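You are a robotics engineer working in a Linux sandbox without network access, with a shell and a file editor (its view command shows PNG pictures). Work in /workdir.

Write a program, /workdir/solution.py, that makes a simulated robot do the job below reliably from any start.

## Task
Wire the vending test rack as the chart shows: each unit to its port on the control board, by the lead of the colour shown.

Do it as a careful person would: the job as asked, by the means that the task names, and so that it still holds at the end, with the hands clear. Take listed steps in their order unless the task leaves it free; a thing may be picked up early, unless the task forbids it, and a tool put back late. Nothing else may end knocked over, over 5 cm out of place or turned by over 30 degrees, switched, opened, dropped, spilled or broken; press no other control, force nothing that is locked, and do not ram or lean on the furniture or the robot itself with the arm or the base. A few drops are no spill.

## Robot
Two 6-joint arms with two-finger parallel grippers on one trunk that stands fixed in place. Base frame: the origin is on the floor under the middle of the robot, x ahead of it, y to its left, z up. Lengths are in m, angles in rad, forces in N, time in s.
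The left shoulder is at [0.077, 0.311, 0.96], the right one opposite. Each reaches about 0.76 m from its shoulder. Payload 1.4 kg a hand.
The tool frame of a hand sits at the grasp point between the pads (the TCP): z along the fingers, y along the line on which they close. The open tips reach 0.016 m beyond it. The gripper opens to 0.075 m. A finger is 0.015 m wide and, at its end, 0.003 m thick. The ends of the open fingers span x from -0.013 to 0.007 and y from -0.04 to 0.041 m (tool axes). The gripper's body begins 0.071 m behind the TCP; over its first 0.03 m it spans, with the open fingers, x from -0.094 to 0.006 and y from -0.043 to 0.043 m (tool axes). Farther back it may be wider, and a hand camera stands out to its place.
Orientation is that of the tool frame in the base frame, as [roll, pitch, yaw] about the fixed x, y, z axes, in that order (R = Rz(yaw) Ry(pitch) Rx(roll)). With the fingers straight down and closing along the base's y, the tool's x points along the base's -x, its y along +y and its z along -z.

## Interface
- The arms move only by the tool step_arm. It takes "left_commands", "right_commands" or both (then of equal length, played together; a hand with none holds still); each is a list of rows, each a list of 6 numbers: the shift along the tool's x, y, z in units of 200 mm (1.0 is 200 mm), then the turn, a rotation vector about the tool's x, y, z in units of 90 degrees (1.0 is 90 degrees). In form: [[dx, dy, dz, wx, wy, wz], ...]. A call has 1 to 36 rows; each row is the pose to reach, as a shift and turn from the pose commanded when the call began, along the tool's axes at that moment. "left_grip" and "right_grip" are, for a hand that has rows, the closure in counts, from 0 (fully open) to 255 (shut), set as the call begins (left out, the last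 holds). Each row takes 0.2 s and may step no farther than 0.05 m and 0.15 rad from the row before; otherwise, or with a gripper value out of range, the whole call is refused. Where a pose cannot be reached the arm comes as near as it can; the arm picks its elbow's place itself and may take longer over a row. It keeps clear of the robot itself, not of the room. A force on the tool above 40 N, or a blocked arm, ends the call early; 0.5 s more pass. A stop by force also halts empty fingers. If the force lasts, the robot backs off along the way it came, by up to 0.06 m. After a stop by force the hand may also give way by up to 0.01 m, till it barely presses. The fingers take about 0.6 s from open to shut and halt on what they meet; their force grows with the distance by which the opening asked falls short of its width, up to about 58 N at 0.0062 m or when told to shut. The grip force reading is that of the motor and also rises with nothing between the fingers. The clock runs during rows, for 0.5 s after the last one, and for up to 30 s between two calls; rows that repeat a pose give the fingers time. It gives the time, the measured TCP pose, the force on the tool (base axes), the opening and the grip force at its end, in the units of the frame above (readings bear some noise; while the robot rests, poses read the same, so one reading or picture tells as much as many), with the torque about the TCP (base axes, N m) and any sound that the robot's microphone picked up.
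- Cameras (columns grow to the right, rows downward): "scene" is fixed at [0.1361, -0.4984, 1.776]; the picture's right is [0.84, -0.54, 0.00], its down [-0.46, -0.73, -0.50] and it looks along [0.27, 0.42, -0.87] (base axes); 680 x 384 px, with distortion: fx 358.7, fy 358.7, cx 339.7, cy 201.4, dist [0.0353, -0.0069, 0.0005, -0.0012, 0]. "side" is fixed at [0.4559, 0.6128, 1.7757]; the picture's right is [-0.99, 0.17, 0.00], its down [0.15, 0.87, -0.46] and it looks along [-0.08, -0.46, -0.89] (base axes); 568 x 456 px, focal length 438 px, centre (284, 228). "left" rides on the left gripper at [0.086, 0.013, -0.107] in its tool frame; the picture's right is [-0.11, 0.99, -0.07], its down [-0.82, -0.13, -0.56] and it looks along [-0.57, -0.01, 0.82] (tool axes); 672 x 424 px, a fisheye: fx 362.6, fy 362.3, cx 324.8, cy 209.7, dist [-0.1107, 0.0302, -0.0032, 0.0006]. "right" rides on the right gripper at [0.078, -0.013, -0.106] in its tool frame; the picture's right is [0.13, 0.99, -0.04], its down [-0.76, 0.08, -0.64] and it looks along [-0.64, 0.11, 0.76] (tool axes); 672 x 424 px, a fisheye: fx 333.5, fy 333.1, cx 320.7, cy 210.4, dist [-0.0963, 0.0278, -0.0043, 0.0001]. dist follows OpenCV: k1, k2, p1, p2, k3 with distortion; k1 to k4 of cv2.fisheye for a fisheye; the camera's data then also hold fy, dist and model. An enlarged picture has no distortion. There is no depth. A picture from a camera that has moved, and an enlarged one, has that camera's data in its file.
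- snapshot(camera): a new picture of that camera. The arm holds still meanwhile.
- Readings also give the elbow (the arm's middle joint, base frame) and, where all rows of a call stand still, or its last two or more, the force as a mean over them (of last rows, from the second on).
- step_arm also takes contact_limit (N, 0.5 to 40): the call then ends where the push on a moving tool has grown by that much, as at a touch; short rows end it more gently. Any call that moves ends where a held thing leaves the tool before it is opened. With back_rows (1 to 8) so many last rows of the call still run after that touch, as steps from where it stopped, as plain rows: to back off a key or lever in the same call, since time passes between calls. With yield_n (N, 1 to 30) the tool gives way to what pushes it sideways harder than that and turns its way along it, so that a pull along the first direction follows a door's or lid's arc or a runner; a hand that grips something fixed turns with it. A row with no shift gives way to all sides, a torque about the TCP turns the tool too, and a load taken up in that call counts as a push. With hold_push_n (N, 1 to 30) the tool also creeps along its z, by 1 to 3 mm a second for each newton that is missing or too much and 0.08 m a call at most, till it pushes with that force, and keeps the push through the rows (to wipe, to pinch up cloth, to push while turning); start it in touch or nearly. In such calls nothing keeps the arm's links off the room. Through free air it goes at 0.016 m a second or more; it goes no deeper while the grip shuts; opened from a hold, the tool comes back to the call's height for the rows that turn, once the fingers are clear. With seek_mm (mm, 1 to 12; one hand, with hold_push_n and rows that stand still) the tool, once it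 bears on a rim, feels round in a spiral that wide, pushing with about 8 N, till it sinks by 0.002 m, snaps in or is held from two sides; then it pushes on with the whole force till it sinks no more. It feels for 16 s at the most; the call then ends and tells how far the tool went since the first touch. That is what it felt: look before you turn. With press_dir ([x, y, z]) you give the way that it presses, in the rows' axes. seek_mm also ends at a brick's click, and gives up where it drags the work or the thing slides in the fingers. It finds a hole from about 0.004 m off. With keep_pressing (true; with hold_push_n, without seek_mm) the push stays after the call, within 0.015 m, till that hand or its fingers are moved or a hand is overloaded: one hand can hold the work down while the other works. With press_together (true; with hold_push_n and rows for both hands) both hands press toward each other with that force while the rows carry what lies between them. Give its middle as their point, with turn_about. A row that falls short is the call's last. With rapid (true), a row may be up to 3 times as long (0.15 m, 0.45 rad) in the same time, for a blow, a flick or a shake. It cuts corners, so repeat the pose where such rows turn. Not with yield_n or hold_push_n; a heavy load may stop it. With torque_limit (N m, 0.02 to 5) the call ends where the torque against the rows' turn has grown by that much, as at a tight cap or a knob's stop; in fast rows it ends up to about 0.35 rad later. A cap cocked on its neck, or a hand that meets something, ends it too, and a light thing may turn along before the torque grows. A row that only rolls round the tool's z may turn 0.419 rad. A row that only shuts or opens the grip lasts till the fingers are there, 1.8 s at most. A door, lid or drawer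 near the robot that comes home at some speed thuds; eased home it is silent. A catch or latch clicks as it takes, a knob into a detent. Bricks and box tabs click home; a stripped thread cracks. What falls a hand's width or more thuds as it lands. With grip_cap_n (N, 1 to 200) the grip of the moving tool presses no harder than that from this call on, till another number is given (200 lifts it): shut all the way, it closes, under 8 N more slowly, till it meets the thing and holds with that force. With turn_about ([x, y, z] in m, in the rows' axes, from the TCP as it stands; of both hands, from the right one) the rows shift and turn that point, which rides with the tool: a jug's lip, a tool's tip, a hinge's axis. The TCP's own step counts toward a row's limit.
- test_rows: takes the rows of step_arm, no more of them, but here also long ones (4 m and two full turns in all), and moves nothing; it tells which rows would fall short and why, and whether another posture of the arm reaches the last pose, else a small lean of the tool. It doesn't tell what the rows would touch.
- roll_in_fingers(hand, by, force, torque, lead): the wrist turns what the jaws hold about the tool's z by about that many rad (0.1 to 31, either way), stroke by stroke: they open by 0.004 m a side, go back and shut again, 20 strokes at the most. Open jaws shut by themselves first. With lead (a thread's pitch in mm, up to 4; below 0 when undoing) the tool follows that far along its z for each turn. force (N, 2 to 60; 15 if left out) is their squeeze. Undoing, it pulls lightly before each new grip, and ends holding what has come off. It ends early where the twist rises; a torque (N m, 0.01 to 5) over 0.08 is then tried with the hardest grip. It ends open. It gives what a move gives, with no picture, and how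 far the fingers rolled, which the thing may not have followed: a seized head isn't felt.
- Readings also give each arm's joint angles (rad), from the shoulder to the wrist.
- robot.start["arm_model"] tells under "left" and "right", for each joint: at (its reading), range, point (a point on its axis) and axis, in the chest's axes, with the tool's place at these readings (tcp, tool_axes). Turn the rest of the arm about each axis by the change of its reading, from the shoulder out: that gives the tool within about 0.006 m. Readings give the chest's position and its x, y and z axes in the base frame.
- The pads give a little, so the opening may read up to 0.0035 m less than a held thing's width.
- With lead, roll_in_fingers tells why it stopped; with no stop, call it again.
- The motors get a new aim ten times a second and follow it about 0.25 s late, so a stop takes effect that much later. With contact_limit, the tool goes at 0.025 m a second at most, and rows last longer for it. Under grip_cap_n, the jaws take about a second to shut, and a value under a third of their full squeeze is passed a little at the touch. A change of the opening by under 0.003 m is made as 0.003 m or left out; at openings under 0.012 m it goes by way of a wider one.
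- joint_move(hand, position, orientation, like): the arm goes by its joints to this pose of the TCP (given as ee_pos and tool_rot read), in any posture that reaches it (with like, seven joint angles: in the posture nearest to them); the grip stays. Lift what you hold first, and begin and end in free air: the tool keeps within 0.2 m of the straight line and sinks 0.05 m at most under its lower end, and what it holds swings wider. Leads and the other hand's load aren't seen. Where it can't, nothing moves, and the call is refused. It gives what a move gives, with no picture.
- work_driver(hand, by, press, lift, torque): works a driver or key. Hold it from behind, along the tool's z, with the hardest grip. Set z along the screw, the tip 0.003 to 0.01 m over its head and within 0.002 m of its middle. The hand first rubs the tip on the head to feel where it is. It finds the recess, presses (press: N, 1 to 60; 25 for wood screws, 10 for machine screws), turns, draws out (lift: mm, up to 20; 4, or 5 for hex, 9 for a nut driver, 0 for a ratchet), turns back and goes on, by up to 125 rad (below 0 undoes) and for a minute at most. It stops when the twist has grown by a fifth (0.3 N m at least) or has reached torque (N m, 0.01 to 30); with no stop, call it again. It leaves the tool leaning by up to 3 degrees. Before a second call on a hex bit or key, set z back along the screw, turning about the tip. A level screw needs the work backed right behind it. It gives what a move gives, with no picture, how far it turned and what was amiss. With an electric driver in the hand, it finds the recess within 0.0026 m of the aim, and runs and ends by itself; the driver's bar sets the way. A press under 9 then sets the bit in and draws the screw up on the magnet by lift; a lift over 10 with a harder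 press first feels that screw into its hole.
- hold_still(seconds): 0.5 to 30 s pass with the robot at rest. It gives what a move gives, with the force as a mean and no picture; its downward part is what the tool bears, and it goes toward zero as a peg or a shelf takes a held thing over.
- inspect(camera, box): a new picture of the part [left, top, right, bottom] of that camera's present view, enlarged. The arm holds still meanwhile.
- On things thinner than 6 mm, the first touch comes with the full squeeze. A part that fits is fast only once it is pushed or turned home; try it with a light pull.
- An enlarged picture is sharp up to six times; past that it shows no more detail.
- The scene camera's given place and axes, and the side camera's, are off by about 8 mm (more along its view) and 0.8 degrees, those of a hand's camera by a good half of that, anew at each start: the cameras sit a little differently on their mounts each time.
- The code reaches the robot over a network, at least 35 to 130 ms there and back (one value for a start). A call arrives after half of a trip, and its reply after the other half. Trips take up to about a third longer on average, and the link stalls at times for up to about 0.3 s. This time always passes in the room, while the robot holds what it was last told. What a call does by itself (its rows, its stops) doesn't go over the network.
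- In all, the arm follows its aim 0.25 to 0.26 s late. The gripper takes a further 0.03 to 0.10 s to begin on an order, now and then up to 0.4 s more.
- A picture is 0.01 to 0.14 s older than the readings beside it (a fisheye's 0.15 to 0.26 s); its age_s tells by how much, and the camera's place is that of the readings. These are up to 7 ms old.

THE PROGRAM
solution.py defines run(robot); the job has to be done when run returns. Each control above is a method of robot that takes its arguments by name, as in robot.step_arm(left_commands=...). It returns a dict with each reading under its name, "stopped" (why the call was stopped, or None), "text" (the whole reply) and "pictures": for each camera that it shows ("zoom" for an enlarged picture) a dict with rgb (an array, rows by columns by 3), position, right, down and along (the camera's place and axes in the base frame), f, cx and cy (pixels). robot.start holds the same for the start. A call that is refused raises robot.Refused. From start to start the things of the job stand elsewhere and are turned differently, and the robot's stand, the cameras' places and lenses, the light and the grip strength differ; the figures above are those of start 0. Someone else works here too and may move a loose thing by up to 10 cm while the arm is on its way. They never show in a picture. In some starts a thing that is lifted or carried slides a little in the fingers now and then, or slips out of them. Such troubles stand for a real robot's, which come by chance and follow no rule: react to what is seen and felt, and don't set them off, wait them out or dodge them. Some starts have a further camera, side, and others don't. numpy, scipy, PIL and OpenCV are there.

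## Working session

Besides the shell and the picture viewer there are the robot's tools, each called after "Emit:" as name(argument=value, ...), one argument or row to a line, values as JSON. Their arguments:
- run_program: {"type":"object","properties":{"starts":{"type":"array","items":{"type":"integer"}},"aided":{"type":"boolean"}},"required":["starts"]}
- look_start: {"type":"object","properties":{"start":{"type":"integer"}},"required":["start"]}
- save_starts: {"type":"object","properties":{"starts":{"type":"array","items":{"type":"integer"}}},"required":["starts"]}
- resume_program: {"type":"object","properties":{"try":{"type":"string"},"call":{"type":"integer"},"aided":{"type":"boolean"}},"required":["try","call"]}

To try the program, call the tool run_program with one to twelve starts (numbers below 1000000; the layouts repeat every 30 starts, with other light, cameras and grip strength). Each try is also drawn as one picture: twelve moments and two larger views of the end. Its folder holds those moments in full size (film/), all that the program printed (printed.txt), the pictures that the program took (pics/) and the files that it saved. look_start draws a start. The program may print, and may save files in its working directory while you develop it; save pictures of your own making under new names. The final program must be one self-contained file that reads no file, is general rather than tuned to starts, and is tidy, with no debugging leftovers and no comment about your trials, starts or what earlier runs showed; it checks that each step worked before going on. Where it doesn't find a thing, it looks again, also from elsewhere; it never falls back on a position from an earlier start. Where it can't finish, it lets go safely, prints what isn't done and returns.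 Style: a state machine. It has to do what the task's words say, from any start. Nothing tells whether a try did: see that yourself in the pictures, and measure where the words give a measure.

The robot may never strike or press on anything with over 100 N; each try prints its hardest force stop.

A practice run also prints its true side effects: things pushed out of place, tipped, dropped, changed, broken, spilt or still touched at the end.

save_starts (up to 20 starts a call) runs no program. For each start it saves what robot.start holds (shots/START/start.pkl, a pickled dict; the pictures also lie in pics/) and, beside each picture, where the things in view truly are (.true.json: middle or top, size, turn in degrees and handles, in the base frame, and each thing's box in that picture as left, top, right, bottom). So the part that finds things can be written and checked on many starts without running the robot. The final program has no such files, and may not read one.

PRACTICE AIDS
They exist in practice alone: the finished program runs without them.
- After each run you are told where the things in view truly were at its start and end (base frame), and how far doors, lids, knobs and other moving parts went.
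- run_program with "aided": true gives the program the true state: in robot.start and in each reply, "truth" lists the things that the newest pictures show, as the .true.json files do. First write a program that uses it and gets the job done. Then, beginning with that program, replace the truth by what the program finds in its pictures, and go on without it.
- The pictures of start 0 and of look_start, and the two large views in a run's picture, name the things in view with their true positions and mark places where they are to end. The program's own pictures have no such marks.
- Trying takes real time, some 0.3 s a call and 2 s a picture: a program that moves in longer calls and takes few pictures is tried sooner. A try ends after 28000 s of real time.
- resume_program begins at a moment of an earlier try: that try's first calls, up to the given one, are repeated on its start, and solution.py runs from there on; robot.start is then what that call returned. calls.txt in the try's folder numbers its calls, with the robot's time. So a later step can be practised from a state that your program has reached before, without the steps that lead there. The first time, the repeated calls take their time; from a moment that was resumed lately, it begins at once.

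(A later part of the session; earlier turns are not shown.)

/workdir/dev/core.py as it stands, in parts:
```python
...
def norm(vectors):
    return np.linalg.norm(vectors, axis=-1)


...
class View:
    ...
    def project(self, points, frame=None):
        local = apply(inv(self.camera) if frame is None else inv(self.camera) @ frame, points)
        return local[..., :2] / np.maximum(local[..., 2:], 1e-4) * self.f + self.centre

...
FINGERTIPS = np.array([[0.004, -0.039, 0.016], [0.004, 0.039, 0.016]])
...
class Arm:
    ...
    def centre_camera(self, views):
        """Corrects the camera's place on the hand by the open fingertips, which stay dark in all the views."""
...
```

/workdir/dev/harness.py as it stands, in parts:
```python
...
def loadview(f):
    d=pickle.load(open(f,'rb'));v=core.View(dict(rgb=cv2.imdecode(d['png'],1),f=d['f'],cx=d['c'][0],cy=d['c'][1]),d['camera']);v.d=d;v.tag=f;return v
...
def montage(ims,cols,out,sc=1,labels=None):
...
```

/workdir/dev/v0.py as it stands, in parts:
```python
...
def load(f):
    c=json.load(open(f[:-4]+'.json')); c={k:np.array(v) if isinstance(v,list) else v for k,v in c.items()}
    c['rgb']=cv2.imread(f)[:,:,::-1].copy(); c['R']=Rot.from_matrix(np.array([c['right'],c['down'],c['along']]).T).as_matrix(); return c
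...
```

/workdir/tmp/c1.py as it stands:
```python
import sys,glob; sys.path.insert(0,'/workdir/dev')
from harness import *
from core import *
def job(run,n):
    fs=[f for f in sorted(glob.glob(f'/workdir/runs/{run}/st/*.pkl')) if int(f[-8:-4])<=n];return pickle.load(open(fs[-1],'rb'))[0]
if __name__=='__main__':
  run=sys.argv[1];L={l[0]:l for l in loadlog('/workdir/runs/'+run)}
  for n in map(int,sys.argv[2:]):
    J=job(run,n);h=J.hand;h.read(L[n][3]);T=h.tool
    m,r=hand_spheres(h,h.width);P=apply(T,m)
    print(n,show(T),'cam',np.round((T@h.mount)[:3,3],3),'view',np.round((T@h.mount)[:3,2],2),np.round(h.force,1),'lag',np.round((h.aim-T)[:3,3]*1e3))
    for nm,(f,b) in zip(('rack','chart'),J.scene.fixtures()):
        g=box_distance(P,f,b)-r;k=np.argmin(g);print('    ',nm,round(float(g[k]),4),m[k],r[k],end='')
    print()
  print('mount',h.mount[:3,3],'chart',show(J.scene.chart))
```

Emit:
run_program(
  starts=[300,301,302,303,304,305,306,307,308,309,310,311],
  aided=true,
)

```text
start 300: the program ran to its end; ended at 771 s after 683 calls; force stops 0; side effects: none; picture: runs/048_start300/film.png
truly, at the start (base frame, m): yellow lead middle [0.387, 0.415, 0.741]; yellow plug middle [0.453, 0.5, 0.745], turned -57.0 degrees; yellow plug middle [0.491, 0.442, 0.745], turned -57.0 degrees; blue lead middle [0.314, 0.175, 0.741]; blue plug middle [0.396, 0.21, 0.745], turned -90.0 degrees; blue plug middle [0.395, 0.14, 0.745], turned -90.0 degrees; green lead middle [0.325, -0.036, 0.741]; green plug middle [0.404, 0.004, 0.745], turned -86.0 degrees; green plug middle [0.409, -0.066, 0.745], turned -86.0 degrees; white lead middle [0.61, -0.132, 0.741]; white plug middle [0.696, -0.205, 0.745], turned -113.0 degrees; red lead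 middle [0.594, -0.445, 0.739]; red plug middle [0.688, -0.37, 0.745], turned -68.0 degrees; red plug middle [0.715, -0.435, 0.745], turned -68.0 degrees; vending test rack middle [0.5, 0.076, 0.801], turned -87.0 degrees; wiring chart middle [0.688, 0.162, 0.871], turned -84.0 degrees
truly, at the end (base frame, m): yellow lead middle [0.344, 0.233, 0.76]; yellow plug middle [0.425, 0.339, 0.783], turned -86.0 degrees; yellow plug middle [0.435, 0.139, 0.783], turned -89.0 degrees; blue lead middle [0.351, 0.21, 0.773]; blue plug middle [0.43, 0.25, 0.783], turned -87.0 degrees; blue plug middle [0.433, 0.18, 0.783], turned -87.0 degrees; green lead middle [0.362, -0.022, 0.773]; green plug middle [0.442, 0.016, 0.783], turned -88.0 degrees; green plug middle [0.444, -0.054, 0.783], turned -87.0 degrees; white lead middle [0.357, -0.018, 0.759]; white plug middle [0.436, 0.098, 0.783], turned -86.0 degrees; white plug middle [0.447, -0.135, 0.783], turned -87.0 degrees; red lead middle [0.353, -0.078, 0.76]; red plug middle [0.438, 0.057, 0.783], turned -86.0 degrees; red plug middle [0.451, -0.207, 0.783], turned -87.0 degrees

start 301: the program ran to its end; ended at 614 s after 566 calls; force stops 0; side effects: none; picture: runs/048_start301/film.png
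truly, at the start (base frame, m): yellow lead middle [0.505, 0.377, 0.752]; yellow plug middle [0.584, 0.413, 0.756], turned -64.0 degrees; yellow plug middle [0.615, 0.35, 0.756], turned -64.0 degrees; blue lead middle [0.313, 0.133, 0.752]; blue plug middle [0.388, 0.179, 0.756], turned -82.0 degrees; blue plug middle [0.398, 0.11, 0.756], turned -82.0 degrees; green lead middle [0.327, -0.086, 0.752]; green plug middle [0.405, -0.044, 0.756], turned -85.0 degrees; green plug middle [0.411, -0.114, 0.756], turned -85.0 degrees; white lead middle [0.581, -0.261, 0.752]; white plug middle [0.685, -0.216, 0.756], turned -85.0 degrees; white plug middle [0.692, -0.286, 0.756], turned -85.0 degrees; red lead middle [0.66, -0.521, 0.742]; red plug middle [0.736, -0.43, 0.756], turned -55.0 degrees; red plug middle [0.776, -0.487, 0.756], turned -55.0 degrees
truly, at the end (base frame, m): yellow lead middle [0.363, 0.215, 0.78]; yellow plug middle [0.444, 0.304, 0.794], turned -86.0 degrees; yellow plug middle [0.45, 0.104, 0.794], turned -89.0 degrees; blue lead middle [0.369, 0.177, 0.779]; blue plug middle [0.447, 0.215, 0.794], turned -88.0 degrees; blue plug middle [0.45, 0.145, 0.794], turned -89.0 degrees; green lead middle [0.375, -0.056, 0.783]; green plug middle [0.454, -0.019, 0.794], turned -89.0 degrees; green plug middle [0.457, -0.089, 0.794], turned -88.0 degrees; white lead middle [0.367, -0.055, 0.767]; white plug middle [0.45, 0.062, 0.794], turned -87.0 degrees; white plug middle [0.458, -0.17, 0.794], turned -90.0 degrees; red lead middle [0.364, -0.113, 0.772]; red plug middle [0.452, 0.021, 0.794], turned -87.0 degrees; red plug middle [0.46, -0.242, 0.794], turned -88.0 degrees

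start 302: the program ran to its end; ended at 641 s after 604 calls; force stops 0; side effects: none; picture: runs/048_start302/film.png
truly, at the start (base frame, m): yellow lead middle [0.698, 0.289, 0.746]; yellow plug middle [0.806, 0.29, 0.751], turned -108.0 degrees; yellow plug middle [0.784, 0.224, 0.751], turned -108.0 degrees; blue lead middle [0.4, 0.016, 0.747]; blue plug middle [0.485, 0.039, 0.751], turned -98.0 degrees; blue plug middle [0.476, -0.03, 0.751], turned -98.0 degrees; green lead middle [0.381, -0.245, 0.747]; green plug middle [0.464, -0.213, 0.751], turned -92.0 degrees; green plug middle [0.461, -0.283, 0.751], turned -92.0 degrees; white lead middle [0.498, -0.49, 0.747]; white plug middle [0.611, -0.45, 0.751], turned -81.0 degrees; white plug middle [0.598, -0.498, 0.751], turned -73.0 degrees; red lead middle [0.541, -0.565, 0.748]; red plug middle [0.658, -0.571, 0.751], turned -106.0 degrees; red plug middle [0.647, -0.619, 0.751], turned -106.0 degrees
truly, at the end (base frame, m): yellow lead middle [0.455, 0.077, 0.766]; yellow plug middle [0.548, 0.171, 0.788], turned -93.0 degrees; yellow plug middle [0.534, -0.029, 0.788], turned -95.0 degrees; blue lead middle [0.459, 0.052, 0.778]; blue plug middle [0.542, 0.082, 0.788], turned -94.0 degrees; blue plug middle [0.537, 0.012, 0.788], turned -94.0 degrees; green lead middle [0.443, -0.181, 0.78]; green plug middle [0.526, -0.152, 0.788], turned -94.0 degrees; green plug middle [0.521, -0.222, 0.788], turned -94.0 degrees; white lead middle [0.433, -0.179, 0.764]; white plug middle [0.53, -0.07, 0.788], turned -93.0 degrees; white plug middle [0.513, -0.302, 0.788], turned -95.0 degrees; red lead middle [0.45, -0.239, 0.778]; red plug middle [0.527, -0.111, 0.789],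 turned 87.0 degrees; red plug middle [0.509, -0.374, 0.789], turned 87.0 degrees

start 303: the program ran to its end; ended at 701 s after 617 calls; force stops 0; side effects: none; picture: runs/048_start303/film.png
truly, at the start (base frame, m): yellow lead middle [0.667, 0.417, 0.75]; yellow plug middle [0.774, 0.426, 0.754], turned -104.0 degrees; yellow plug middle [0.758, 0.358, 0.754], turned -104.0 degrees; blue lead middle [0.354, 0.133, 0.75]; blue plug middle [0.436, 0.166, 0.754], turned -92.0 degrees; blue plug middle [0.434, 0.096, 0.754], turned -91.0 degrees; green lead middle [0.341, 0.009, 0.75]; green plug middle [0.427, 0.03, 0.754], turned -100.0 degrees; green plug middle [0.415, -0.039, 0.754], turned -100.0 degrees; white lead middle [0.505, -0.281, 0.75]; white plug middle [0.609, -0.327, 0.754], turned -96.0 degrees; red lead middle [0.574, -0.451, 0.75]; red plug middle [0.69, -0.418, 0.754], turned -91.0 degrees; red plug middle [0.689, -0.488, 0.754], turned -91.0 degrees; vending test rack middle [0.534, 0.071, 0.81], turned -91.0 degrees; wiring chart middle [0.708, 0.094, 0.88], turned -94.0 degrees
truly, at the end (base frame, m): yellow lead middle [0.394, 0.243, 0.769]; yellow plug middle [0.484, 0.339, 0.792], turned -91.0 degrees; yellow plug middle [0.477, 0.139, 0.792], turned -93.0 degrees; blue lead middle [0.399, 0.217, 0.782]; blue plug middle [0.481, 0.25, 0.792], turned -92.0 degrees; blue plug middle [0.479, 0.18, 0.792], turned -91.0 degrees; green lead middle [0.392, -0.016, 0.781]; green plug middle [0.474, 0.016, 0.792], turned -92.0 degrees; green plug middle [0.471, -0.054, 0.792], turned -92.0 degrees; white lead middle [0.385, -0.009, 0.766]; white plug middle [0.475, 0.098, 0.792], turned -91.0 degrees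; white plug middle [0.466, -0.134, 0.792], turned -94.0 degrees; red lead middle [0.377, -0.071, 0.769]; red plug middle [0.473, 0.057, 0.792], turned -91.0 degrees; red plug middle [0.465, -0.207, 0.792], turned -92.0 degrees

start 304: the program ran to its end; ended at 627 s after 581 calls; force stops 0; side effects: none; picture: runs/048_start304/film.png
truly, at the start (base frame, m): yellow lead middle [0.644, 0.364, 0.742]; yellow plug middle [0.734, 0.343, 0.746], turned -105.0 degrees; yellow plug middle [0.716, 0.276, 0.746], turned -105.0 degrees; blue lead middle [0.382, 0.082, 0.742]; blue plug middle [0.47, 0.088, 0.746], turned -109.0 degrees; blue plug middle [0.447, 0.022, 0.746], turned -109.0 degrees; green lead middle [0.373, -0.069, 0.742]; green plug middle [0.461, -0.063, 0.746], turned -109.0 degrees; green plug middle [0.438, -0.129, 0.746], turned -109.0 degrees; white lead middle [0.582, -0.348, 0.742]; white plug middle [0.677, -0.286, 0.746], turned -75.0 degrees; white plug middle [0.695, -0.354, 0.746], turned -75.0 degrees; red lead middle [0.581, -0.497, 0.742]; red plug middle [0.697, -0.465, 0.746], turned -92.0 degrees; red plug middle [0.695, -0.535, 0.746], turned -92.0 degrees
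truly, at the end (base frame, m): yellow lead middle [0.453, 0.208, 0.767]; yellow plug middle [0.51, 0.103, 0.784], turned -98.0 degrees; yellow plug middle [0.531, 0.302, 0.784], turned -94.0 degrees; blue lead middle [0.438, 0.186, 0.774]; blue plug middle [0.522, 0.213, 0.784], turned -96.0 degrees; blue plug middle [0.515, 0.143, 0.784], turned -96.0 degrees; green lead middle [0.414, -0.046, 0.774]; green plug middle [0.498, -0.02, 0.784], turned -96.0 degrees; green plug middle [0.491, -0.089, 0.784], turned -96.0 degrees; white lead middle [0.404, -0.044, 0.76]; white plug middle [0.505, 0.062, 0.784], turned -95.0 degrees; white plug middle [0.481, -0.169, 0.784], turned -97.0 degrees; red lead middle [0.395, -0.1, 0.762]; red plug middle [0.5, 0.021, 0.784], turned -95.0 degrees; red plug middle [0.473, -0.241, 0.784], turned -96.0 degrees

start 305: the program ran to its end; ended at 706 s after 590 calls; force stops 0; side effects: none; picture: runs/048_start305/film.png
truly, at the start (base frame, m): yellow lead middle [0.573, 0.325, 0.748]; yellow plug middle [0.666, 0.343, 0.753], turned -83.0 degrees; yellow plug middle [0.674, 0.274, 0.753], turned -83.0 degrees; blue lead middle [0.302, 0.04, 0.749]; blue plug middle [0.374, 0.09, 0.753], turned -79.0 degrees; blue plug middle [0.388, 0.022, 0.753], turned -79.0 degrees; green lead middle [0.293, -0.108, 0.749]; green plug middle [0.381, -0.099, 0.753], turned -107.0 degrees; green plug middle [0.36, -0.165, 0.753], turned -107.0 degrees; white lead middle [0.393, -0.358, 0.748]; white plug middle [0.507, -0.355, 0.753], turned -107.0 degrees; white plug middle [0.487, -0.422, 0.753], turned -107.0 degrees; red lead middle [0.479, -0.534, 0.747]; red plug middle [0.577, -0.464, 0.753], turned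 -71.0 degrees; red plug middle [0.6, -0.53, 0.753], turned -71.0 degrees
truly, at the end (base frame, m): yellow lead middle [0.58, 0.323, 0.748]; yellow plug middle [0.666, 0.343, 0.753], turned -83.0 degrees; yellow plug middle [0.686, 0.265, 0.753], turned -91.0 degrees; blue lead middle [0.301, 0.043, 0.749]; blue plug middle [0.372, 0.1, 0.753], turned -76.0 degrees; blue plug middle [0.388, 0.022, 0.753], turned -79.0 degrees; green lead middle [0.355, -0.083, 0.78]; green plug middle [0.439, -0.057, 0.79], turned -96.0 degrees; green plug middle [0.431, -0.127, 0.79], turned -96.0 degrees; white lead middle [0.345, -0.082, 0.767]; white plug middle [0.446, 0.024, 0.79], turned -96.0 degrees; white plug middle [0.42, -0.207, 0.79], turned -97.0 degrees; red lead middle [0.335, -0.137, 0.769]; red plug middle [0.441, -0.017, 0.791], turned -95.0 degrees; red plug middle [0.411, -0.279, 0.791], turned -96.0 degrees

start 306: the program ran to its end; ended at 969 s after 832 calls; force stops 0; side effects: none; picture: runs/048_start306/film.png
truly, at the start (base frame, m): yellow lead middle [0.66, 0.441, 0.739]; yellow plug middle [0.768, 0.442, 0.744], turned -109.0 degrees; yellow plug middle [0.745, 0.375, 0.744], turned -109.0 degrees; blue lead middle [0.393, 0.116, 0.74]; blue plug middle [0.471, 0.156, 0.744], turned -86.0 degrees; blue plug middle [0.476, 0.087, 0.744], turned -86.0 degrees; green lead middle [0.388, -0.105, 0.74]; green plug middle [0.472, -0.077, 0.744], turned -94.0 degrees; green plug middle [0.467, -0.147, 0.744], turned -94.0 degrees; white lead middle [0.563, -0.254, 0.739]; white plug middle [0.677, -0.256, 0.744], turned -109.0 degrees; white plug middle [0.653, -0.323, 0.744], turned -109.0 degrees; red lead middle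 [0.577, -0.366, 0.739]; red plug middle [0.693, -0.399, 0.744], turned -123.0 degrees; red plug middle [0.656, -0.458, 0.744], turned -123.0 degrees
truly, at the end (base frame, m): yellow lead middle [0.491, 0.215, 0.759]; yellow plug middle [0.59, 0.303, 0.782], turned -95.0 degrees; yellow plug middle [0.565, 0.105, 0.782], turned -99.0 degrees; blue lead middle [0.495, 0.19, 0.771]; blue plug middle [0.579, 0.214, 0.782], turned -98.0 degrees; blue plug middle [0.57, 0.145, 0.782], turned -98.0 degrees; green lead middle [0.465, -0.042, 0.771]; green plug middle [0.549, -0.018, 0.782], turned -98.0 degrees; green plug middle [0.54, -0.087, 0.782], turned -98.0 degrees; white lead middle [0.556, -0.285, 0.749]; white plug middle [0.679, -0.255, 0.745], turned -100.0 degrees; white plug middle [0.609, -0.379, 0.745], turned -104.0 degrees; red lead middle [0.445, -0.097, 0.759]; red plug middle [0.553, 0.023, 0.782], turned -96.0 degrees; red plug middle [0.52, -0.239, 0.782], turned -97.0 degrees

start 307: the program ran to its end; ended at 552 s after 503 calls; force stops 0; side effects: none; picture: runs/048_start307/film.png
truly, at the start (base frame, m): yellow lead middle [0.611, 0.459, 0.749]; yellow plug middle [0.71, 0.415, 0.753], turned -133.0 degrees; yellow plug middle [0.662, 0.364, 0.753], turned -133.0 degrees; blue lead middle [0.365, 0.122, 0.749]; blue plug middle [0.447, 0.153, 0.753], turned -93.0 degrees; blue plug middle [0.444, 0.083, 0.753], turned -93.0 degrees; green lead middle [0.355, -0.004, 0.749]; green plug middle [0.441, 0.016, 0.753], turned -100.0 degrees; green plug middle [0.429, -0.053, 0.753], turned -100.0 degrees; white lead middle [0.414, -0.322, 0.749]; white plug middle [0.524, -0.351, 0.753], turned -123.0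 degrees; white plug middle [0.486, -0.41, 0.753], turned -123.0 degrees; red lead middle [0.587, -0.501, 0.749]; red plug middle [0.705, -0.476, 0.753], turned -95.0 degrees; red plug middle [0.699, -0.546, 0.753], turned -95.0 degrees; vending test rack middle [0.547, 0.001, 0.808], turned -96.0 degrees
truly, at the end (base frame, m): yellow lead middle [0.417, 0.183, 0.768]; yellow plug middle [0.514, 0.273, 0.791], turned -95.0 degrees; yellow plug middle [0.492, 0.074, 0.791], turned -97.0 degrees; blue lead middle [0.421, 0.157, 0.78]; blue plug middle [0.504, 0.184, 0.791], turned -96.0 degrees; blue plug middle [0.497, 0.114, 0.791], turned -96.0 degrees; green lead middle [0.395, -0.075, 0.781]; green plug middle [0.479, -0.049, 0.791], turned -96.0 degrees; green plug middle [0.472, -0.118, 0.791], turned -96.0 degrees; white lead middle [0.385, -0.074, 0.767]; white plug middle [0.486, 0.032, 0.791], turned -95.0 degrees; white plug middle [0.46, -0.198, 0.791], turned -97.0 degrees; red lead middle [0.376, -0.129, 0.769]; red plug middle [0.482, -0.008, 0.791], turned -95.0 degrees; red plug middle [0.453, -0.271, 0.791], turned -96.0 degrees

start 308: the program ran to its end; ended at 892 s after 757 calls; force stops 0; side effects: none; picture: runs/048_start308/film.png
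truly, at the start (base frame, m): yellow lead middle [0.696, 0.332, 0.736]; yellow plug middle [0.804, 0.328, 0.741], turned -111.0 degrees; yellow plug middle [0.779, 0.263, 0.741], turned -111.0 degrees; blue lead middle [0.425, 0.111, 0.737]; blue plug middle [0.507, 0.145, 0.741], turned -91.0 degrees; blue plug middle [0.506, 0.075, 0.741], turned -91.0 degrees; green lead middle [0.427, -0.12, 0.737]; green plug middle [0.509, -0.086, 0.741], turned -91.0 degrees; green plug middle [0.508, -0.156, 0.741], turned -91.0 degrees; white lead middle [0.683, -0.268, 0.736]; white plug middle [0.789, -0.227, 0.741], turned -87.0 degrees; white plug middle [0.793, -0.297, 0.741], turned -87.0 degrees; red lead middle [0.645, -0.521, 0.734]; red plug middle [0.748, -0.458, 0.741], turned -75.0 degrees; red plug middle [0.766, -0.526, 0.741], turned -75.0 degrees
truly, at the end (base frame, m): yellow lead middle [0.46, 0.187, 0.754]; yellow plug middle [0.547, 0.286, 0.779], turned -90.0 degrees; yellow plug middle [0.544, 0.086, 0.779], turned -92.0 degrees; blue lead middle [0.464, 0.162, 0.768]; blue plug middle [0.545, 0.196, 0.778], turned -91.0 degrees; blue plug middle [0.544, 0.126, 0.778], turned -91.0 degrees; green lead middle [0.46, -0.071, 0.768]; green plug middle [0.541, -0.038, 0.778], turned -91.0 degrees; green plug middle [0.54, -0.108, 0.778], turned -91.0 degrees; white lead middle [0.454, -0.059, 0.757]; white plug middle [0.541, 0.044, 0.778], turned -91.0 degrees; white plug middle [0.537, -0.189, 0.778], turned -91.0 degrees; red lead middle [0.446, -0.127, 0.755]; red plug middle [0.54, 0.003, 0.778], turned -90.0 degrees; red plug middle [0.536, -0.261, 0.779], turned -91.0 degrees

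start 309: the program ran to its end; ended at 894 s after 771 calls; force stops 0; side effects: none; picture: runs/048_start309/film.png
truly, at the start (base frame, m): yellow lead middle [0.638, 0.387, 0.741]; yellow plug middle [0.744, 0.366, 0.745], turned -120.0 degrees; yellow plug middle [0.709, 0.305, 0.745], turned -120.0 degrees; blue lead middle [0.409, 0.157, 0.741]; blue plug middle [0.495, 0.177, 0.745], turned -100.0 degrees; blue plug middle [0.483, 0.108, 0.745], turned -100.0 degrees; green lead middle [0.395, -0.138, 0.741]; green plug middle [0.457, -0.075, 0.745], turned -68.0 degrees; green plug middle [0.483, -0.14, 0.745], turned -68.0 degrees; white lead middle [0.578, -0.348, 0.741]; white plug middle [0.687, -0.306, 0.745], turned -79.0 degrees; white plug middle [0.683, -0.361, 0.745], turned -82.0 degrees; red lead middle [0.585, -0.441, 0.741]; red plug middle [0.705, -0.439, 0.745], turned -101.0 degrees; red plug middle [0.688, -0.505, 0.745], turned -106.0 degrees
truly, at the end (base frame, m): yellow lead middle [0.457, 0.224, 0.761]; yellow plug middle [0.537, 0.118, 0.783], turned -93.0 degrees; yellow plug middle [0.542, 0.317, 0.783], turned 91.0 degrees; blue lead middle [0.459, 0.196, 0.771]; blue plug middle [0.541, 0.228, 0.783], turned -92.0 degrees; blue plug middle [0.537, 0.158, 0.783], turned -92.0 degrees; green lead middle [0.451, -0.037, 0.772]; green plug middle [0.533, -0.005, 0.783], turned -93.0 degrees; green plug middle [0.531, -0.076, 0.783], turned -92.0 degrees; white lead middle [0.441, -0.037, 0.759]; white plug middle [0.534, 0.076, 0.783], turned -91.0 degrees; white plug middle [0.527, -0.156, 0.783], turned -93.0 degrees; red lead middle [0.436, -0.093, 0.76]; red plug middle [0.533, 0.035, 0.783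], turned -91.0 degrees; red plug middle [0.524, -0.229, 0.783], turned -92.0 degrees

start 310: the program ran to its end; ended at 700 s after 625 calls; force stops 0; side effects: none; picture: runs/048_start310/film.png
truly, at the start (base frame, m): yellow lead middle [0.559, 0.531, 0.745]; yellow plug middle [0.666, 0.541, 0.75], turned -104.0 degrees; yellow plug middle [0.649, 0.473, 0.75], turned -104.0 degrees; blue lead middle [0.375, 0.258, 0.746]; blue plug middle [0.454, 0.297, 0.75], turned -87.0 degrees; blue plug middle [0.457, 0.227, 0.75], turned -87.0 degrees; green lead middle [0.394, 0.031, 0.746]; green plug middle [0.473, 0.071, 0.75], turned -87.0 degrees; green plug middle [0.478, 0.001, 0.75], turned -87.0 degrees; white lead middle [0.678, -0.188, 0.745]; white plug middle [0.782, -0.145, 0.75], turned -85.0 degrees; white plug middle [0.788, -0.214, 0.75], turned -85.0 degrees; red lead middle [0.684, -0.397, 0.744]; red plug middle [0.778, -0.322, 0.75], turned -68.0 degrees; red plug middle [0.804, -0.386, 0.75], turned -68.0 degrees; vending test rack middle [0.567, 0.135, 0.805], turned -85.0 degrees
truly, at the end (base frame, m): yellow lead middle [0.405, 0.288, 0.765]; yellow plug middle [0.483, 0.395, 0.788], turned -83.0 degrees; yellow plug middle [0.5, 0.196, 0.788], turned -87.0 degrees; blue lead middle [0.413, 0.264, 0.777]; blue plug middle [0.491, 0.306, 0.787], turned -85.0 degrees; blue plug middle [0.497, 0.236, 0.787], turned -85.0 degrees; green lead middle [0.434, 0.032, 0.777]; green plug middle [0.511, 0.073, 0.787], turned -85.0 degrees; green plug middle [0.517, 0.003, 0.787], turned -85.0 degrees; white lead middle [0.424, 0.039, 0.764]; white plug middle [0.502, 0.154, 0.787], turned -84.0 degrees; white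 plug middle [0.521, -0.077, 0.788], turned -85.0 degrees; red lead middle [0.426, -0.024, 0.765]; red plug middle [0.506, 0.114, 0.788], turned -84.0 degrees; red plug middle [0.529, -0.149, 0.788], turned -85.0 degrees

start 311: the program ran to its end; ended at 673 s after 610 calls; force stops 0; side effects: none; picture: runs/048_start311/film.png
truly, at the start (base frame, m): yellow lead middle [0.599, 0.347, 0.751]; yellow plug middle [0.68, 0.347, 0.756], turned -91.0 degrees; yellow plug middle [0.679, 0.277, 0.756], turned -91.0 degrees; blue lead middle [0.36, 0.035, 0.751]; blue plug middle [0.439, 0.074, 0.756], turned -87.0 degrees; blue plug middle [0.442, 0.004, 0.756], turned -87.0 degrees; green lead middle [0.356, -0.13, 0.751]; green plug middle [0.438, -0.097, 0.756], turned -91.0 degrees; green plug middle [0.436, -0.167, 0.756], turned -91.0 degrees; white lead middle [0.631, -0.279, 0.751]; white plug middle [0.745, -0.282, 0.756], turned -109.0 degrees; white plug middle [0.721, -0.348, 0.756], turned -110.0 degrees; red lead middle [0.614, -0.535, 0.75]; red plug middle [0.698, -0.449, 0.755], turned -61.0 degrees; red plug middle [0.732, -0.51, 0.756], turned -61.0 degrees; vending test rack middle [0.561, 0.005, 0.811], turned -95.0 degrees
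truly, at the end (base frame, m): yellow lead middle [0.44, 0.185, 0.785]; yellow plug middle [0.505, 0.077, 0.793], turned -97.0 degrees; yellow plug middle [0.523, 0.276, 0.793], turned -93.0 degrees; blue lead middle [0.435, 0.169, 0.782]; blue plug middle [0.516, 0.187, 0.793], turned -96.0 degrees; blue plug middle [0.509, 0.117, 0.793], turned -96.0 degrees; green lead middle [0.411, -0.074, 0.783]; green plug middle [0.494, -0.046, 0.793], turned -95.0 degrees; green plug middle [0.488, -0.116, 0.793], turned -95.0 degrees; white lead middle [0.402, -0.07, 0.769]; white plug middle [0.5, 0.035, 0.793], turned -94.0 degrees; white plug middle [0.479, -0.196, 0.793], turned -96.0 degrees; red lead middle [0.393, -0.128, 0.77]; red plug middle [0.496, -0.006, 0.793], turned -94.0 degrees; red plug middle [0.473, -0.268, 0.794], turned -95.0 degrees
```

```bash
cd /workdir; python tmp/sum.py 048 | cut -c1-170; sed -n 1,50p runs/048_start305/out.txt | cut -c1-180
```

```text
048_start300 [682] t=768 rt=1213 FINISH red COINS 
    blue@45: lPcaeuR(KE,14) lPcaeuR(A,14)
    green@120: lPcaeuR(E,14) lPcaeuR(BI,14)
    yellow@191: lPH!FT lDs lDs lPHcaeuR(B,14) lPcaeuR(CO,14)
    white@365: l--PH!FT l-------------------DFs lPHcaeuR(C,16) lPcaeuR(DI,14)
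    red@558: lPHcaeuR(D,12) lPcaeuR(MO,14)RRRRRRRRRR<finish>
    'B', 'BILLS', 'C', 'COINS', 'D', 'DISPLAY', 'E', 'KEYPAD', 'MOTOR'] 10
048_start301 [565] t=611 rt=1025 FINISH red COINS 
    blue@45: lPcaeuR(KE,16) lPcaeuR(A,14)
    green@117: lPcaeuR(E,14) lPcaeuR(BI,16)
    yellow@191: l-PHcL lPcaeuR(B,14) lPcaeuR(CO,14)
    white@302: lPHFcaeuR(C,16) lPcaeuR(DI,12)
    red@422: l-PHcL lPcaeuR(D,12) lPcaeuR(MO,12)RRRRRRRRRR<finish>
    'B', 'BILLS', 'C', 'COINS', 'D', 'DISPLAY', 'E', 'KEYPAD', 'MOTOR'] 10
048_start302 [603] t=638 rt=1071 FINISH red COINS 
    blue@45: lPcaeuR(KE,14) lPcaeuR(A,14)
    green@118: lPcaeuR(E,14) lPcaeuR(BI,16)
    yellow@193: l-------Ds lPHcabaeuR(B,16) lPcabaeuR(CO,14)
    white@346: lPHcaeuR(C,18) lPcaeuR(DI,10)
    red@436: l-----Ds l-PW lPHcaeuR(D,14) lPcaeuR(MO,12)RRRRRRRRRR<finish>
    'B', 'BILLS', 'C', 'COINS', 'D', 'DISPLAY', 'E', 'KEYPAD', 'MOTOR'] 10
048_start303 [616] t=698 rt=1124 FINISH red COINS 
    blue@45: lPcaeuR(KE,16) lPcaeuR(A,12)
    green@118: lPcaeuR(BI,12) lPcaeuR(E,14)
    yellow@194: l------Ds lPHcaeuR(B,12) lPcaeuR(CO,14)
    white@315: lPHFFc?aXL lPcaeuR(DI,14) lPcaeuR(C,16)
    red@493: lPHcaeuR(D,12) lPcaeuR(MO,12)RRRRRRRRRR<finish>
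    'B', 'BILLS', 'C', 'COINS', 'D', 'DISPLAY', 'E', 'KEYPAD', 'MOTOR'] 10
048_start304 [580] t=624 rt=1044 FINISH red COINS 
    blue@45: lPcaeuR(KE,14) lPcaeuR(A,14)
    green@116: lPcaeuR(E,14) lPcaeuR(BI,16)
    yellow@191: l-----Ds lPHcaeuR(B,16) lPc?a?XL lPcaeuR(CO,12)
    white@361: lPHcaeuR(C,16) lPcaeuR(DI,12)
    red@449: lPHcaeuR(D,16) lPcaeuR(MO,16)RRRRRRRRRR<finish>
    'B', 'BILLS', 'C', 'COINS', 'D', 'DISPLAY', 'E', 'KEYPAD', 'MOTOR'] 10
048_start305 [589] t=702 rt=918 FINISH red C  nocentre
    blue@45: lPW lPW lPW lPW lPW lPW lPW lPW lPW lPW
    green@172: lPcaeuR(E,12) lPcaeuR(BI,14)
    yellow@242: l-PW l-PW l-PW lPW lPW lPW lPW lPW lPW lPW
    white@389: lPHcaeuR(C,18) lPcaeuR(DI,12)
    red@480: lPHcaeuR(D,16) lPcaeuR(MO,14)RRRRRR<finish>
    END ['BILLS', 'C', 'D', 'DISPLAY', 'E', 'MOTOR'] 6
048_start306 [831] t=966 rt=1814 FINISH red COINS 
    blue@45: lPcaeuR(KE,12) lPcaeuR(A,16)
    green@118: lPcaeuR(E,14) lPcaeuR(BI,14)
    yellow@189: l-PHcL lPcaeuR(B,16) lPcaeuR(CO,12)
    white@302: l--PHFFT lDFFFFT lDFFFFT lDFFT l-------------Ds l---DFT
    red@711: lPHcaeuR(D,14) lPcaeuR(MO,18)RRRRRRRR<finish>
    END ['A', 'B', 'BILLS', 'COINS', 'D', 'E', 'KEYPAD', 'MOTOR'] 8
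048_start307 [502] t=549 rt=914 FINISH red COINS 
    blue@45: lPcaeuR(KE,14) lPcaeuR(A,18)
    green@124: lPcaeuR(BI,16) lPcaeuR(E,14)
    yellow@196: lPHcaeuR(B,16) lPcaeuR(CO,14)
    white@286: lPHcaeuR(C,16) lPcaeuR(DI,14)
    red@381: lPHcaeuR(D,12) lPcaeuR(MO,14)RRRRRRRRRR<finish>
    'B', 'BILLS', 'C', 'COINS', 'D', 'DISPLAY', 'E', 'KEYPAD', 'MOTOR'] 10
048_start308 [756] t=889 rt=1356 FINISH red COINS 
    blue@45: lPcaeuR(KE,14) lPcaeuR(A,12)
    green@117: lPcaeuR(E,14) lPcaeuR(BI,14)
    yellow@194: l------------------Ds l-----Ds l--PHFcL lPcaeuR(B,16) lPcaeuR(CO,14)
    white@410: l-----------Ds l-PHFcL l-PcL lPcaeuR(C,14) lPcaeuR(DI,12)
    red@604: l-----Ds lPHcaeuR(D,10) lPcaeuR(MO,14)RRRRRRRRRR<finish>
    'B', 'BILLS', 'C', 'COINS', 'D', 'DISPLAY', 'E', 'KEYPAD', 'MOTOR'] 10
048_start309 [770] t=891 rt=1371 FINISH red COINS 
    blue@45: lPcaeuR(KE,14) lPcaeuR(A,12)
    green@121: lPcaeuR(E,12) lPcaebaebaebaebaebaeuR(BI,14)
    yellow@276: l---Ds lPDs lPHFcaeuR(B,14) lPW lPc?a?XL lPcaeuR(CO,12)
    white@540: lPHcL lPcaeuR(C,16) lPcaeuR(DI,16)
    red@650: lPHcaeuR(D,12) lPcaeuR(MO,14)RRRRRRRRRR<finish>
    'B', 'BILLS', 'C', 'COINS', 'D', 'DISPLAY', 'E', 'KEYPAD', 'MOTOR'] 10
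048_start310 [624] t=698 rt=1133 FINISH red COINS 
    blue@45: lPcaeuR(KE,16) lPcaeuR(A,14)
    green@119: lPcaeuR(BI,12) lPcaeuR(E,12)
    yellow@190: lPHcaeuR(B,16) lPcaeuR(CO,14)
    white@282: l-------Ds l-PHFcL lPcaeuR(C,18) lPcaeuR(DI,10)
    red@454: l----Ds lPHcL lPcaeuR(D,12) lPcaeuR(MO,14)RRRRRRRRRR<finish>
    'B', 'BILLS', 'C', 'COINS', 'D', 'DISPLAY', 'E', 'KEYPAD', 'MOTOR'] 10
048_start311 [609] t=670 rt=1140 FINISH red COINS 
    blue@45: lPcaeuR(KE,18) lPcaeuR(A,14)
    green@120: lPcaeuR(E,14) lPcaeuR(BI,12)
    yellow@191: lPHcaeuR(B,16) lPc?a?XL lPc?a?XL lPcaeuR(CO,14)
    white@343: l-PHFcL lPcaeuR(C,16) lPcaeuR(DI,14)
    red@488: lPHcaeuR(D,12) lPcaeuR(MO,14)RRRRRRRRRR<finish>
    'B', 'BILLS', 'C', 'COINS', 'D', 'DISPLAY', 'E', 'KEYPAD', 'MOTOR'] 10
[0] t=0 rt=0 CALIBRATE None None 
      calibrate True [443.8  -3.1 755.2] rpy[-0.  0. -7.]
      centre_camera False [0. 0. 0.]
      calibrate True [437.7   4.  765.1] rpy[ 0.   0.  -6.6]
      calibrate True [461.5  -9.  734.9] rpy[ 0.   0.  -7.8]
      centre_camera True [-4.1 -0.7 -3.4]
      calibrate True [459.9  -8.9 742.5] rpy[-0.   0.  -6.7]
[30] t=35 rt=45 STUDY_CHART None None 
[32] t=38 rt=51 SURVEY None None 
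[45] t=54 rt=79 CHOOSE_LEAD None None 
[45] t=54 rt=79 LOCATE blue None 
      sight_rack True W [437.9   3.3 766.6] rpy[ 0.   0.  -6.6]
[49] t=63 rt=86 PLAN blue None ([-91.4  82.7   7. ] rpy[ 0.  0. 17.], [-70.4  16.5   7. ] rpy[ 0.  0. 17.])
      plan_grasp (twist  rpy[0. 0. 0.] hold [-10.3   0.   11. ] rpy[180.  40. 180.] open 0.040 plug [-89.9  86.6   7.1] rpy[ 1.1  3.4 17.3], [-13. 178.  45.] rpy[0. 0. 0.]) 
[49] t=63 rt=86 PICK blue KEYPAD 
      confirm ([-93.7  78.4   4.3] rpy[ 0.2  0.  17.7], 0.94) 
      settle True [-1.9  0.8 -0.8]
      confirm ([-92.5  76.7   4.7] rpy[ 0.3 -0.4 17.6], 0.94) 
      settle True [-0.6  0.2 -1.2]
[57] t=72 rt=94 WITHDRAW blue KEYPAD 
[59] t=75 rt=96 CHOOSE_LEAD blue KEYPAD ([-91.4  82.7   7. ] rpy[ 0.  0. 17.], [-70.4  16.5   7. ] rpy[ 0.  0. 17.])
[59] t=75 rt=96 LOCATE blue KEYPAD 
      sight_rack True W [438.1   4.  766.4] rpy[ 0.   0.  -6.6]
[63] t=80 rt=101 PLAN blue KEYPAD ([-91.4  82.7   7. ] rpy[ 0.  0. 17.], [-70.4  16.5   7. ] rpy[ 0.  0. 17.])
      plan_grasp (twist  -1.1] rpy[  0.   0. -24.] hold [-10.3   0.   11. ] rpy[180.  40. 180.] open 0.040 plug [-90.5  85.7   7.5] rpy[ 0.8  3.9 17.5], [-13. 178.  45.] rpy[0. 0. 
[63] t=80 rt=101 PICK blue KEYPAD 
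      confirm ([-93.9  82.3   3.9] rpy[ 0.   0.1 17.3], 0.95) 
      settle True [-0.1  1.3  2. ]
      confirm ([-93.4  81.7   3.7] rpy[ 0.2 -0.1 17.3], 0.91) 
      settle True [-1.1  0.3  0.8]
[69] t=87 rt=107 WITHDRAW blue KEYPAD 
[71] t=90 rt=109 CHOOSE_LEAD blue KEYPAD ([-91.4  82.7   7. ] rpy[ 0.  0. 17.], [-70.4  16.5   7. ] rpy[ 0.  0. 17.])
[71] t=90 rt=109 LOCATE blue KEYPAD 
      sight_rack True W [438.2   4.2 766.5] rpy[ 0.   0.  -6.5]
[75] t=94 rt=115 PLAN blue KEYPAD ([-91.4  82.7   7. ] rpy[ 0.  0. 17.], [-70.4  16.5   7. ] rpy[ 0.  0. 17.])
      plan_grasp (twist  -1.1] rpy[ 0.  0. 24.] hold [-10.3   0.   11. ] rpy[180.  40. 180.] open 0.040 plug [-90.4  85.4   7.4] rpy[-1.2  4.1 17. ], [-13. 178.  45.] rpy[0. 0. 0.]
[75] t=94 rt=115 PICK blue KEYPAD 
      confirm ([-91.2  72.3   6.1] rpy[ 0.1 -0.1 17.5], 0.82) 
      settle True [-4.3  2.4 -1.6]
      confirm ([-90.5  70.8   6.5] rpy[-0.2 -0.3 17.3], 0.84) 
      settle True [-0.2  0.5 -0.8]
[82] t=103 rt=123 WITHDRAW blue KEYPAD 
[84] t=106 rt=125 CHOOSE_LEAD blue KEYPAD ([-92.9  87.5   7. ] rpy[ 0.  0. 18.], [-70.4  16.5   7. ] rpy[ 0.  0. 17.])
[84] t=106 rt=125 LOCATE blue KEYPAD 
      sight_rack True W [438.3   4.2 766.4] rpy[ 0.   0.  -6.5]
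[88] t=111 rt=131 PLAN blue KEYPAD ([-92.9  87.5   7. ] rpy[ 0.  0. 18.], [-70.4  16.5   7. ] rpy[ 0.  0. 17.])
      plan_grasp (twist  -1.1] rpy[ 0.  0. 24.] hold [-10.3   0.   11. ] rpy[180.  40. 180.] open 0.040 plug [-92.   89.4   7. ] rpy[ 0.8  3.7 18.2], [-13. 178.  45.] rpy[0. 0. 0.]
[88] t=111 rt=131 PICK blue KEYPAD 
      confirm ([-93.5  75.9   6.1] rpy[ 0.  -0.1 18.1], 0.82) 
      settle True [-2.7  2.3 -2.2]
```

```bash
cd /workdir && cat dev/harness.py | head -60; ls runs/048_start305 | head -30; ls tmp/*.py | tr '\n' ' '
```

```text
import sys,pickle,time,os,json,numpy as np,cv2
sys.path.insert(0,'/workdir/dev')
import core
np.set_printoptions(precision=4,suppress=True,linewidth=170)
class Proxy:
    def __init__(s,robot,n=0):
        s.r=robot;s.clock=0;s.start=robot.start;s.Refused=robot.Refused;s.n=n;s.truth=robot.start.get('truth');s.log=open('log.pkl','wb');s.last=None;s.rack=([t for t in s.truth or [] if 'rack' in t['name']]+[None])[0]
    def __getattr__(s,name):
        def f(**k):
            t=time.time();o=getattr(s.r,name)(**k);s.n+=1;s.last=o;s.clock=o.get('clock',s.clock)
            if o.get('truth'):
                s.truth=o['truth']
                for u in s.truth:
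                    if 'rack' in u['name']: s.rack=u
            pickle.dump((s.n,name,k,{a:b for a,b in o.items() if a!='pictures'},time.time()-t),s.log);s.log.flush()
            return o
        return f
_look=core.Arm.picture
def look(self,*a,**k):
    v=_look(self,*a,**k);os.makedirs('v',exist_ok=True)
    fr=sys._getframe(1)
    while fr.f_code.co_name in('look','close_up'):fr=fr.f_back
    tag=fr.f_code.co_name
    v.tag=f'{self.robot.n:04d}_{self.name[0]}_{tag}'
    pickle.dump(dict(png=cv2.imencode('.png',v.rgb.astype(np.uint8))[1],f=v.f,c=v.centre,camera=v.camera,tool=self.tool,reading=self.reading,mount=self.mount,width=self.width,base=self.base,angles=self.angles,truth=self.robot.last.get('truth')),open(f'v/{v.tag}.pkl','wb'))
    return v
core.Arm.picture=look
def loadview(f):
    d=pickle.load(open(f,'rb'));v=core.View(dict(rgb=cv2.imdecode(d['png'],1),f=d['f'],cx=d['c'][0],cy=d['c'][1]),d['camera']);v.d=d;v.tag=f;return v
def loadlog(run):
    L=[];f=open(run+'/log.pkl','rb')
    while 1:
        try:L.append(pickle.load(f))
        except Exception: return L
def montage(ims,cols,out,sc=1,labels=None):
    ims=[cv2.resize(np.clip(i,0,255).astype(np.uint8),None,fx=sc,fy=sc,interpolation=cv2.INTER_AREA if sc<1 else cv2.INTER_CUBIC) for i in ims]
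    H=max(i.shape[0] for i in ims);W=max(i.shape[1] for i in ims);M=np.zeros((H*((len(ims)+cols-1)//cols),W*cols,3),np.uint8)
    for k,i in enumerate(ims):
        if i.ndim==2:i=np.dstack([i]*3)
        if labels:
            cv2.putText(i,str(labels[k]),(3,14),0,.5,(0,0,0),3);cv2.putText(i,str(labels[k]),(3,14),0,.5,(0,255,255),1)
        M[k//cols*H:k//cols*H+i.shape[0],k%cols*W:k%cols*W+i.shape[1]]=i
    cv2.imwrite(out,M[:,:,::-1])
def show(T): return f"{np.round(T[:3,3]*1000,1)} rpy{np.round(np.degrees(core.Rotation.from_matrix(T[:3,:3]).as_euler('xyz')),1)}"
def crop(v,P,shape,size=330,half=.03,col=(0,255,0),others=()):
    c=v.project(P[:3,3]);k=size/(2*half*v.scale(P[:3,3]))
    M=np.array([[-k,0,size/2+k*c[0]],[0,-k,size/2+k*c[1]]])
    im=np.clip(cv2.warpAffine(v.rgb,M,(size,size),flags=cv2.INTER_CUBIC),0,255).astype(np.uint8)
    for T,cl in [(P,col)]+list(others):
        for p in core.plug_outline(v,shape,T)[1]:
            q=M@np.r_[p,1];cv2.circle(im,(int(q[0]*16),int(q[1]*16)),12,cl,-1,cv2.LINE_AA,4)
    return im

def save_arms(arms,*extra,name='arms.pkl'):
    robot=arms[0].robot
    for a in arms: a.robot=None
    pickle.dump((arms,robot.n,extra),open(name,'wb'));print('saved at call',robot.n)
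    for a in arms: a.robot=robot
def load_arms(robot,run,name='arms.pkl'):
    arms,n,extra=pickle.load(open(f'/workdir/runs/{run}/{name}','rb'));robot=Proxy(robot,n)
calls.txt
film
film.png
log.pkl
out.txt
pics
printed.txt
solution.py
st
v
tmp/ba.py tmp/ba2.py tmp/bl.py tmp/bt.py tmp/c1.py tmp/c2.py tmp/cc.py tmp/cc2.py tmp/cg.py tmp/ch.py tmp/col.py tmp/ct.py tmp/det.py tmp/dg.py tmp/dist.py tmp/ds.py tmp/e.py tmp/e1.py tmp/e2.py tmp/e3.py tmp/e4.py tmp/e5.py tmp/ef.py tmp/err.py tmp/err2.py tmp/ev.py tmp/far.py tmp/feas.py tmp/flip.py tmp/fr.py tmp/ft.py tmp/hp.py tmp/ins.py tmp/is.py tmp/k.py tmp/k2.py tmp/lag.py tmp/lay.py tmp/ld.py tmp/lg.py tmp/m.py tmp/mg.py tmp/mh.py tmp/mh2.py tmp/mont.py tmp/mv.py tmp/o.py tmp/pf.py tmp/pk.py tmp/q.py tmp/q66.py tmp/raw.py tmp/rk.py tmp/seq.py tmp/sn.py tmp/sr.py tmp/sum.py tmp/t.py tmp/tc.py tmp/tc2.py tmp/top.py tmp/tp.py tmp/tr.py tmp/tt.py tmp/vm.py tmp/wd.py 
```

```bash
cd /workdir && cat > tmp/cen.py <<'E'
# centre_camera over all runs: shift, residual, picture
import sys; sys.path.insert(0,'/workdir/tmp')
from c1 import *
import core,copy
ims=[];labs=[];seen=set();rows=[]
got={}
_ls=core.least_squares
def ls(f,x,**k):
    r=_ls(f,x,**k);got['r']=r;got['tips']=sys._getframe(1).f_locals.get('tips');got['view']=sys._getframe(1).f_locals.get('view');return r
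core.least_squares=ls
for d in sorted(sum([glob.glob(f'/workdir/runs/{r}*') for r in sys.argv[1:]],[]),reverse=True):
    s=d.split('start')[1]
    if s in seen or not os.path.exists(d+'/st/0000.pkl'):continue
    seen.add(s);J=pickle.load(open(d+'/st/0000.pkl','rb'))[0]
    for h in J.hands:
        V=[loadview(f) for f in sorted(glob.glob(d+f'/v/*_{h.name[0]}_calibrate.pkl'))]
        got.clear();ok=h.centre_camera(V);r=got.get('r')
        res=norm(r.fun)/V[0].f if r else 1
        rows.append((res,s,h.name,ok,r and np.round(r.x*1e3,1)))
        if not ok or res>.011 or norm(r.x)>.012:
            v=got['view'];im=np.max([x.rgb for x in V],0).astype(np.uint8)
            for p in v.project(FINGERTIPS):cv2.circle(im,tuple(map(int,p)),2,(255,0,0),-1)
            for p in got['tips']:cv2.circle(im,tuple(map(int,p)),2,(0,200,0),-1)
            ims.append(im[:int(im.shape[0]*.7)]);labs.append(f'{s} {h.name} {ok} {res:.3f} {np.round(r.x*1e3,1)}')
print(len(rows),V[0].f,V[0].rgb.shape,'res pct',np.percentile([r[0] for r in rows],[50,90,99]),'shift sd',np.std([r[4] for r in rows],0),'mean',np.mean([r[4] for r in rows],0))
for r in sorted(rows,key=lambda r:-r[0])[:5]+sorted(rows,key=lambda r:-norm(r[4]))[:5]:print(r)
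if ims:montage(ims[:6],2,'/workdir/tmp/m.png',1,labs)
E
python tmp/cen.py 048 047 040 039 041
```

```text
88 334.4 (672, 672, 3) res pct [0.0019 0.0036 0.0077] shift sd [4.2604 3.0977 4.8912] mean [-0.3375  0.8023  0.8898]
(np.float64(0.012078085457857468), '34', 'right', True, array([-2.4,  2.9, -1.1]))
(np.float64(0.007008751151542257), '78', 'left', True, array([4.9, 1.3, 0.9]))
(np.float64(0.005686830800382498), '306', 'left', True, array([-5.7,  7.8,  9.9]))
(np.float64(0.0051499835674142175), '96', 'left', True, array([-4.2, -2.8,  6. ]))
(np.float64(0.004890889130233695), '83', 'left', True, array([ 1.6, -3.6, -2.9]))
(np.float64(0.0023277093699970446), '305', 'left', False, array([-3. , -0.8, 18.1]))
(np.float64(0.005686830800382498), '306', 'left', True, array([-5.7,  7.8,  9.9]))
(np.float64(0.003635789434595852), '43', 'right', True, array([ 9.3,  3.7, -9.3]))
(np.float64(0.0020685667146908087), '76', 'left', True, array([-9.5, -1.7,  8.3]))
(np.float64(0.0023774776766030264), '68', 'right', True, array([ 9.6,  7.4, -3.7]))
```

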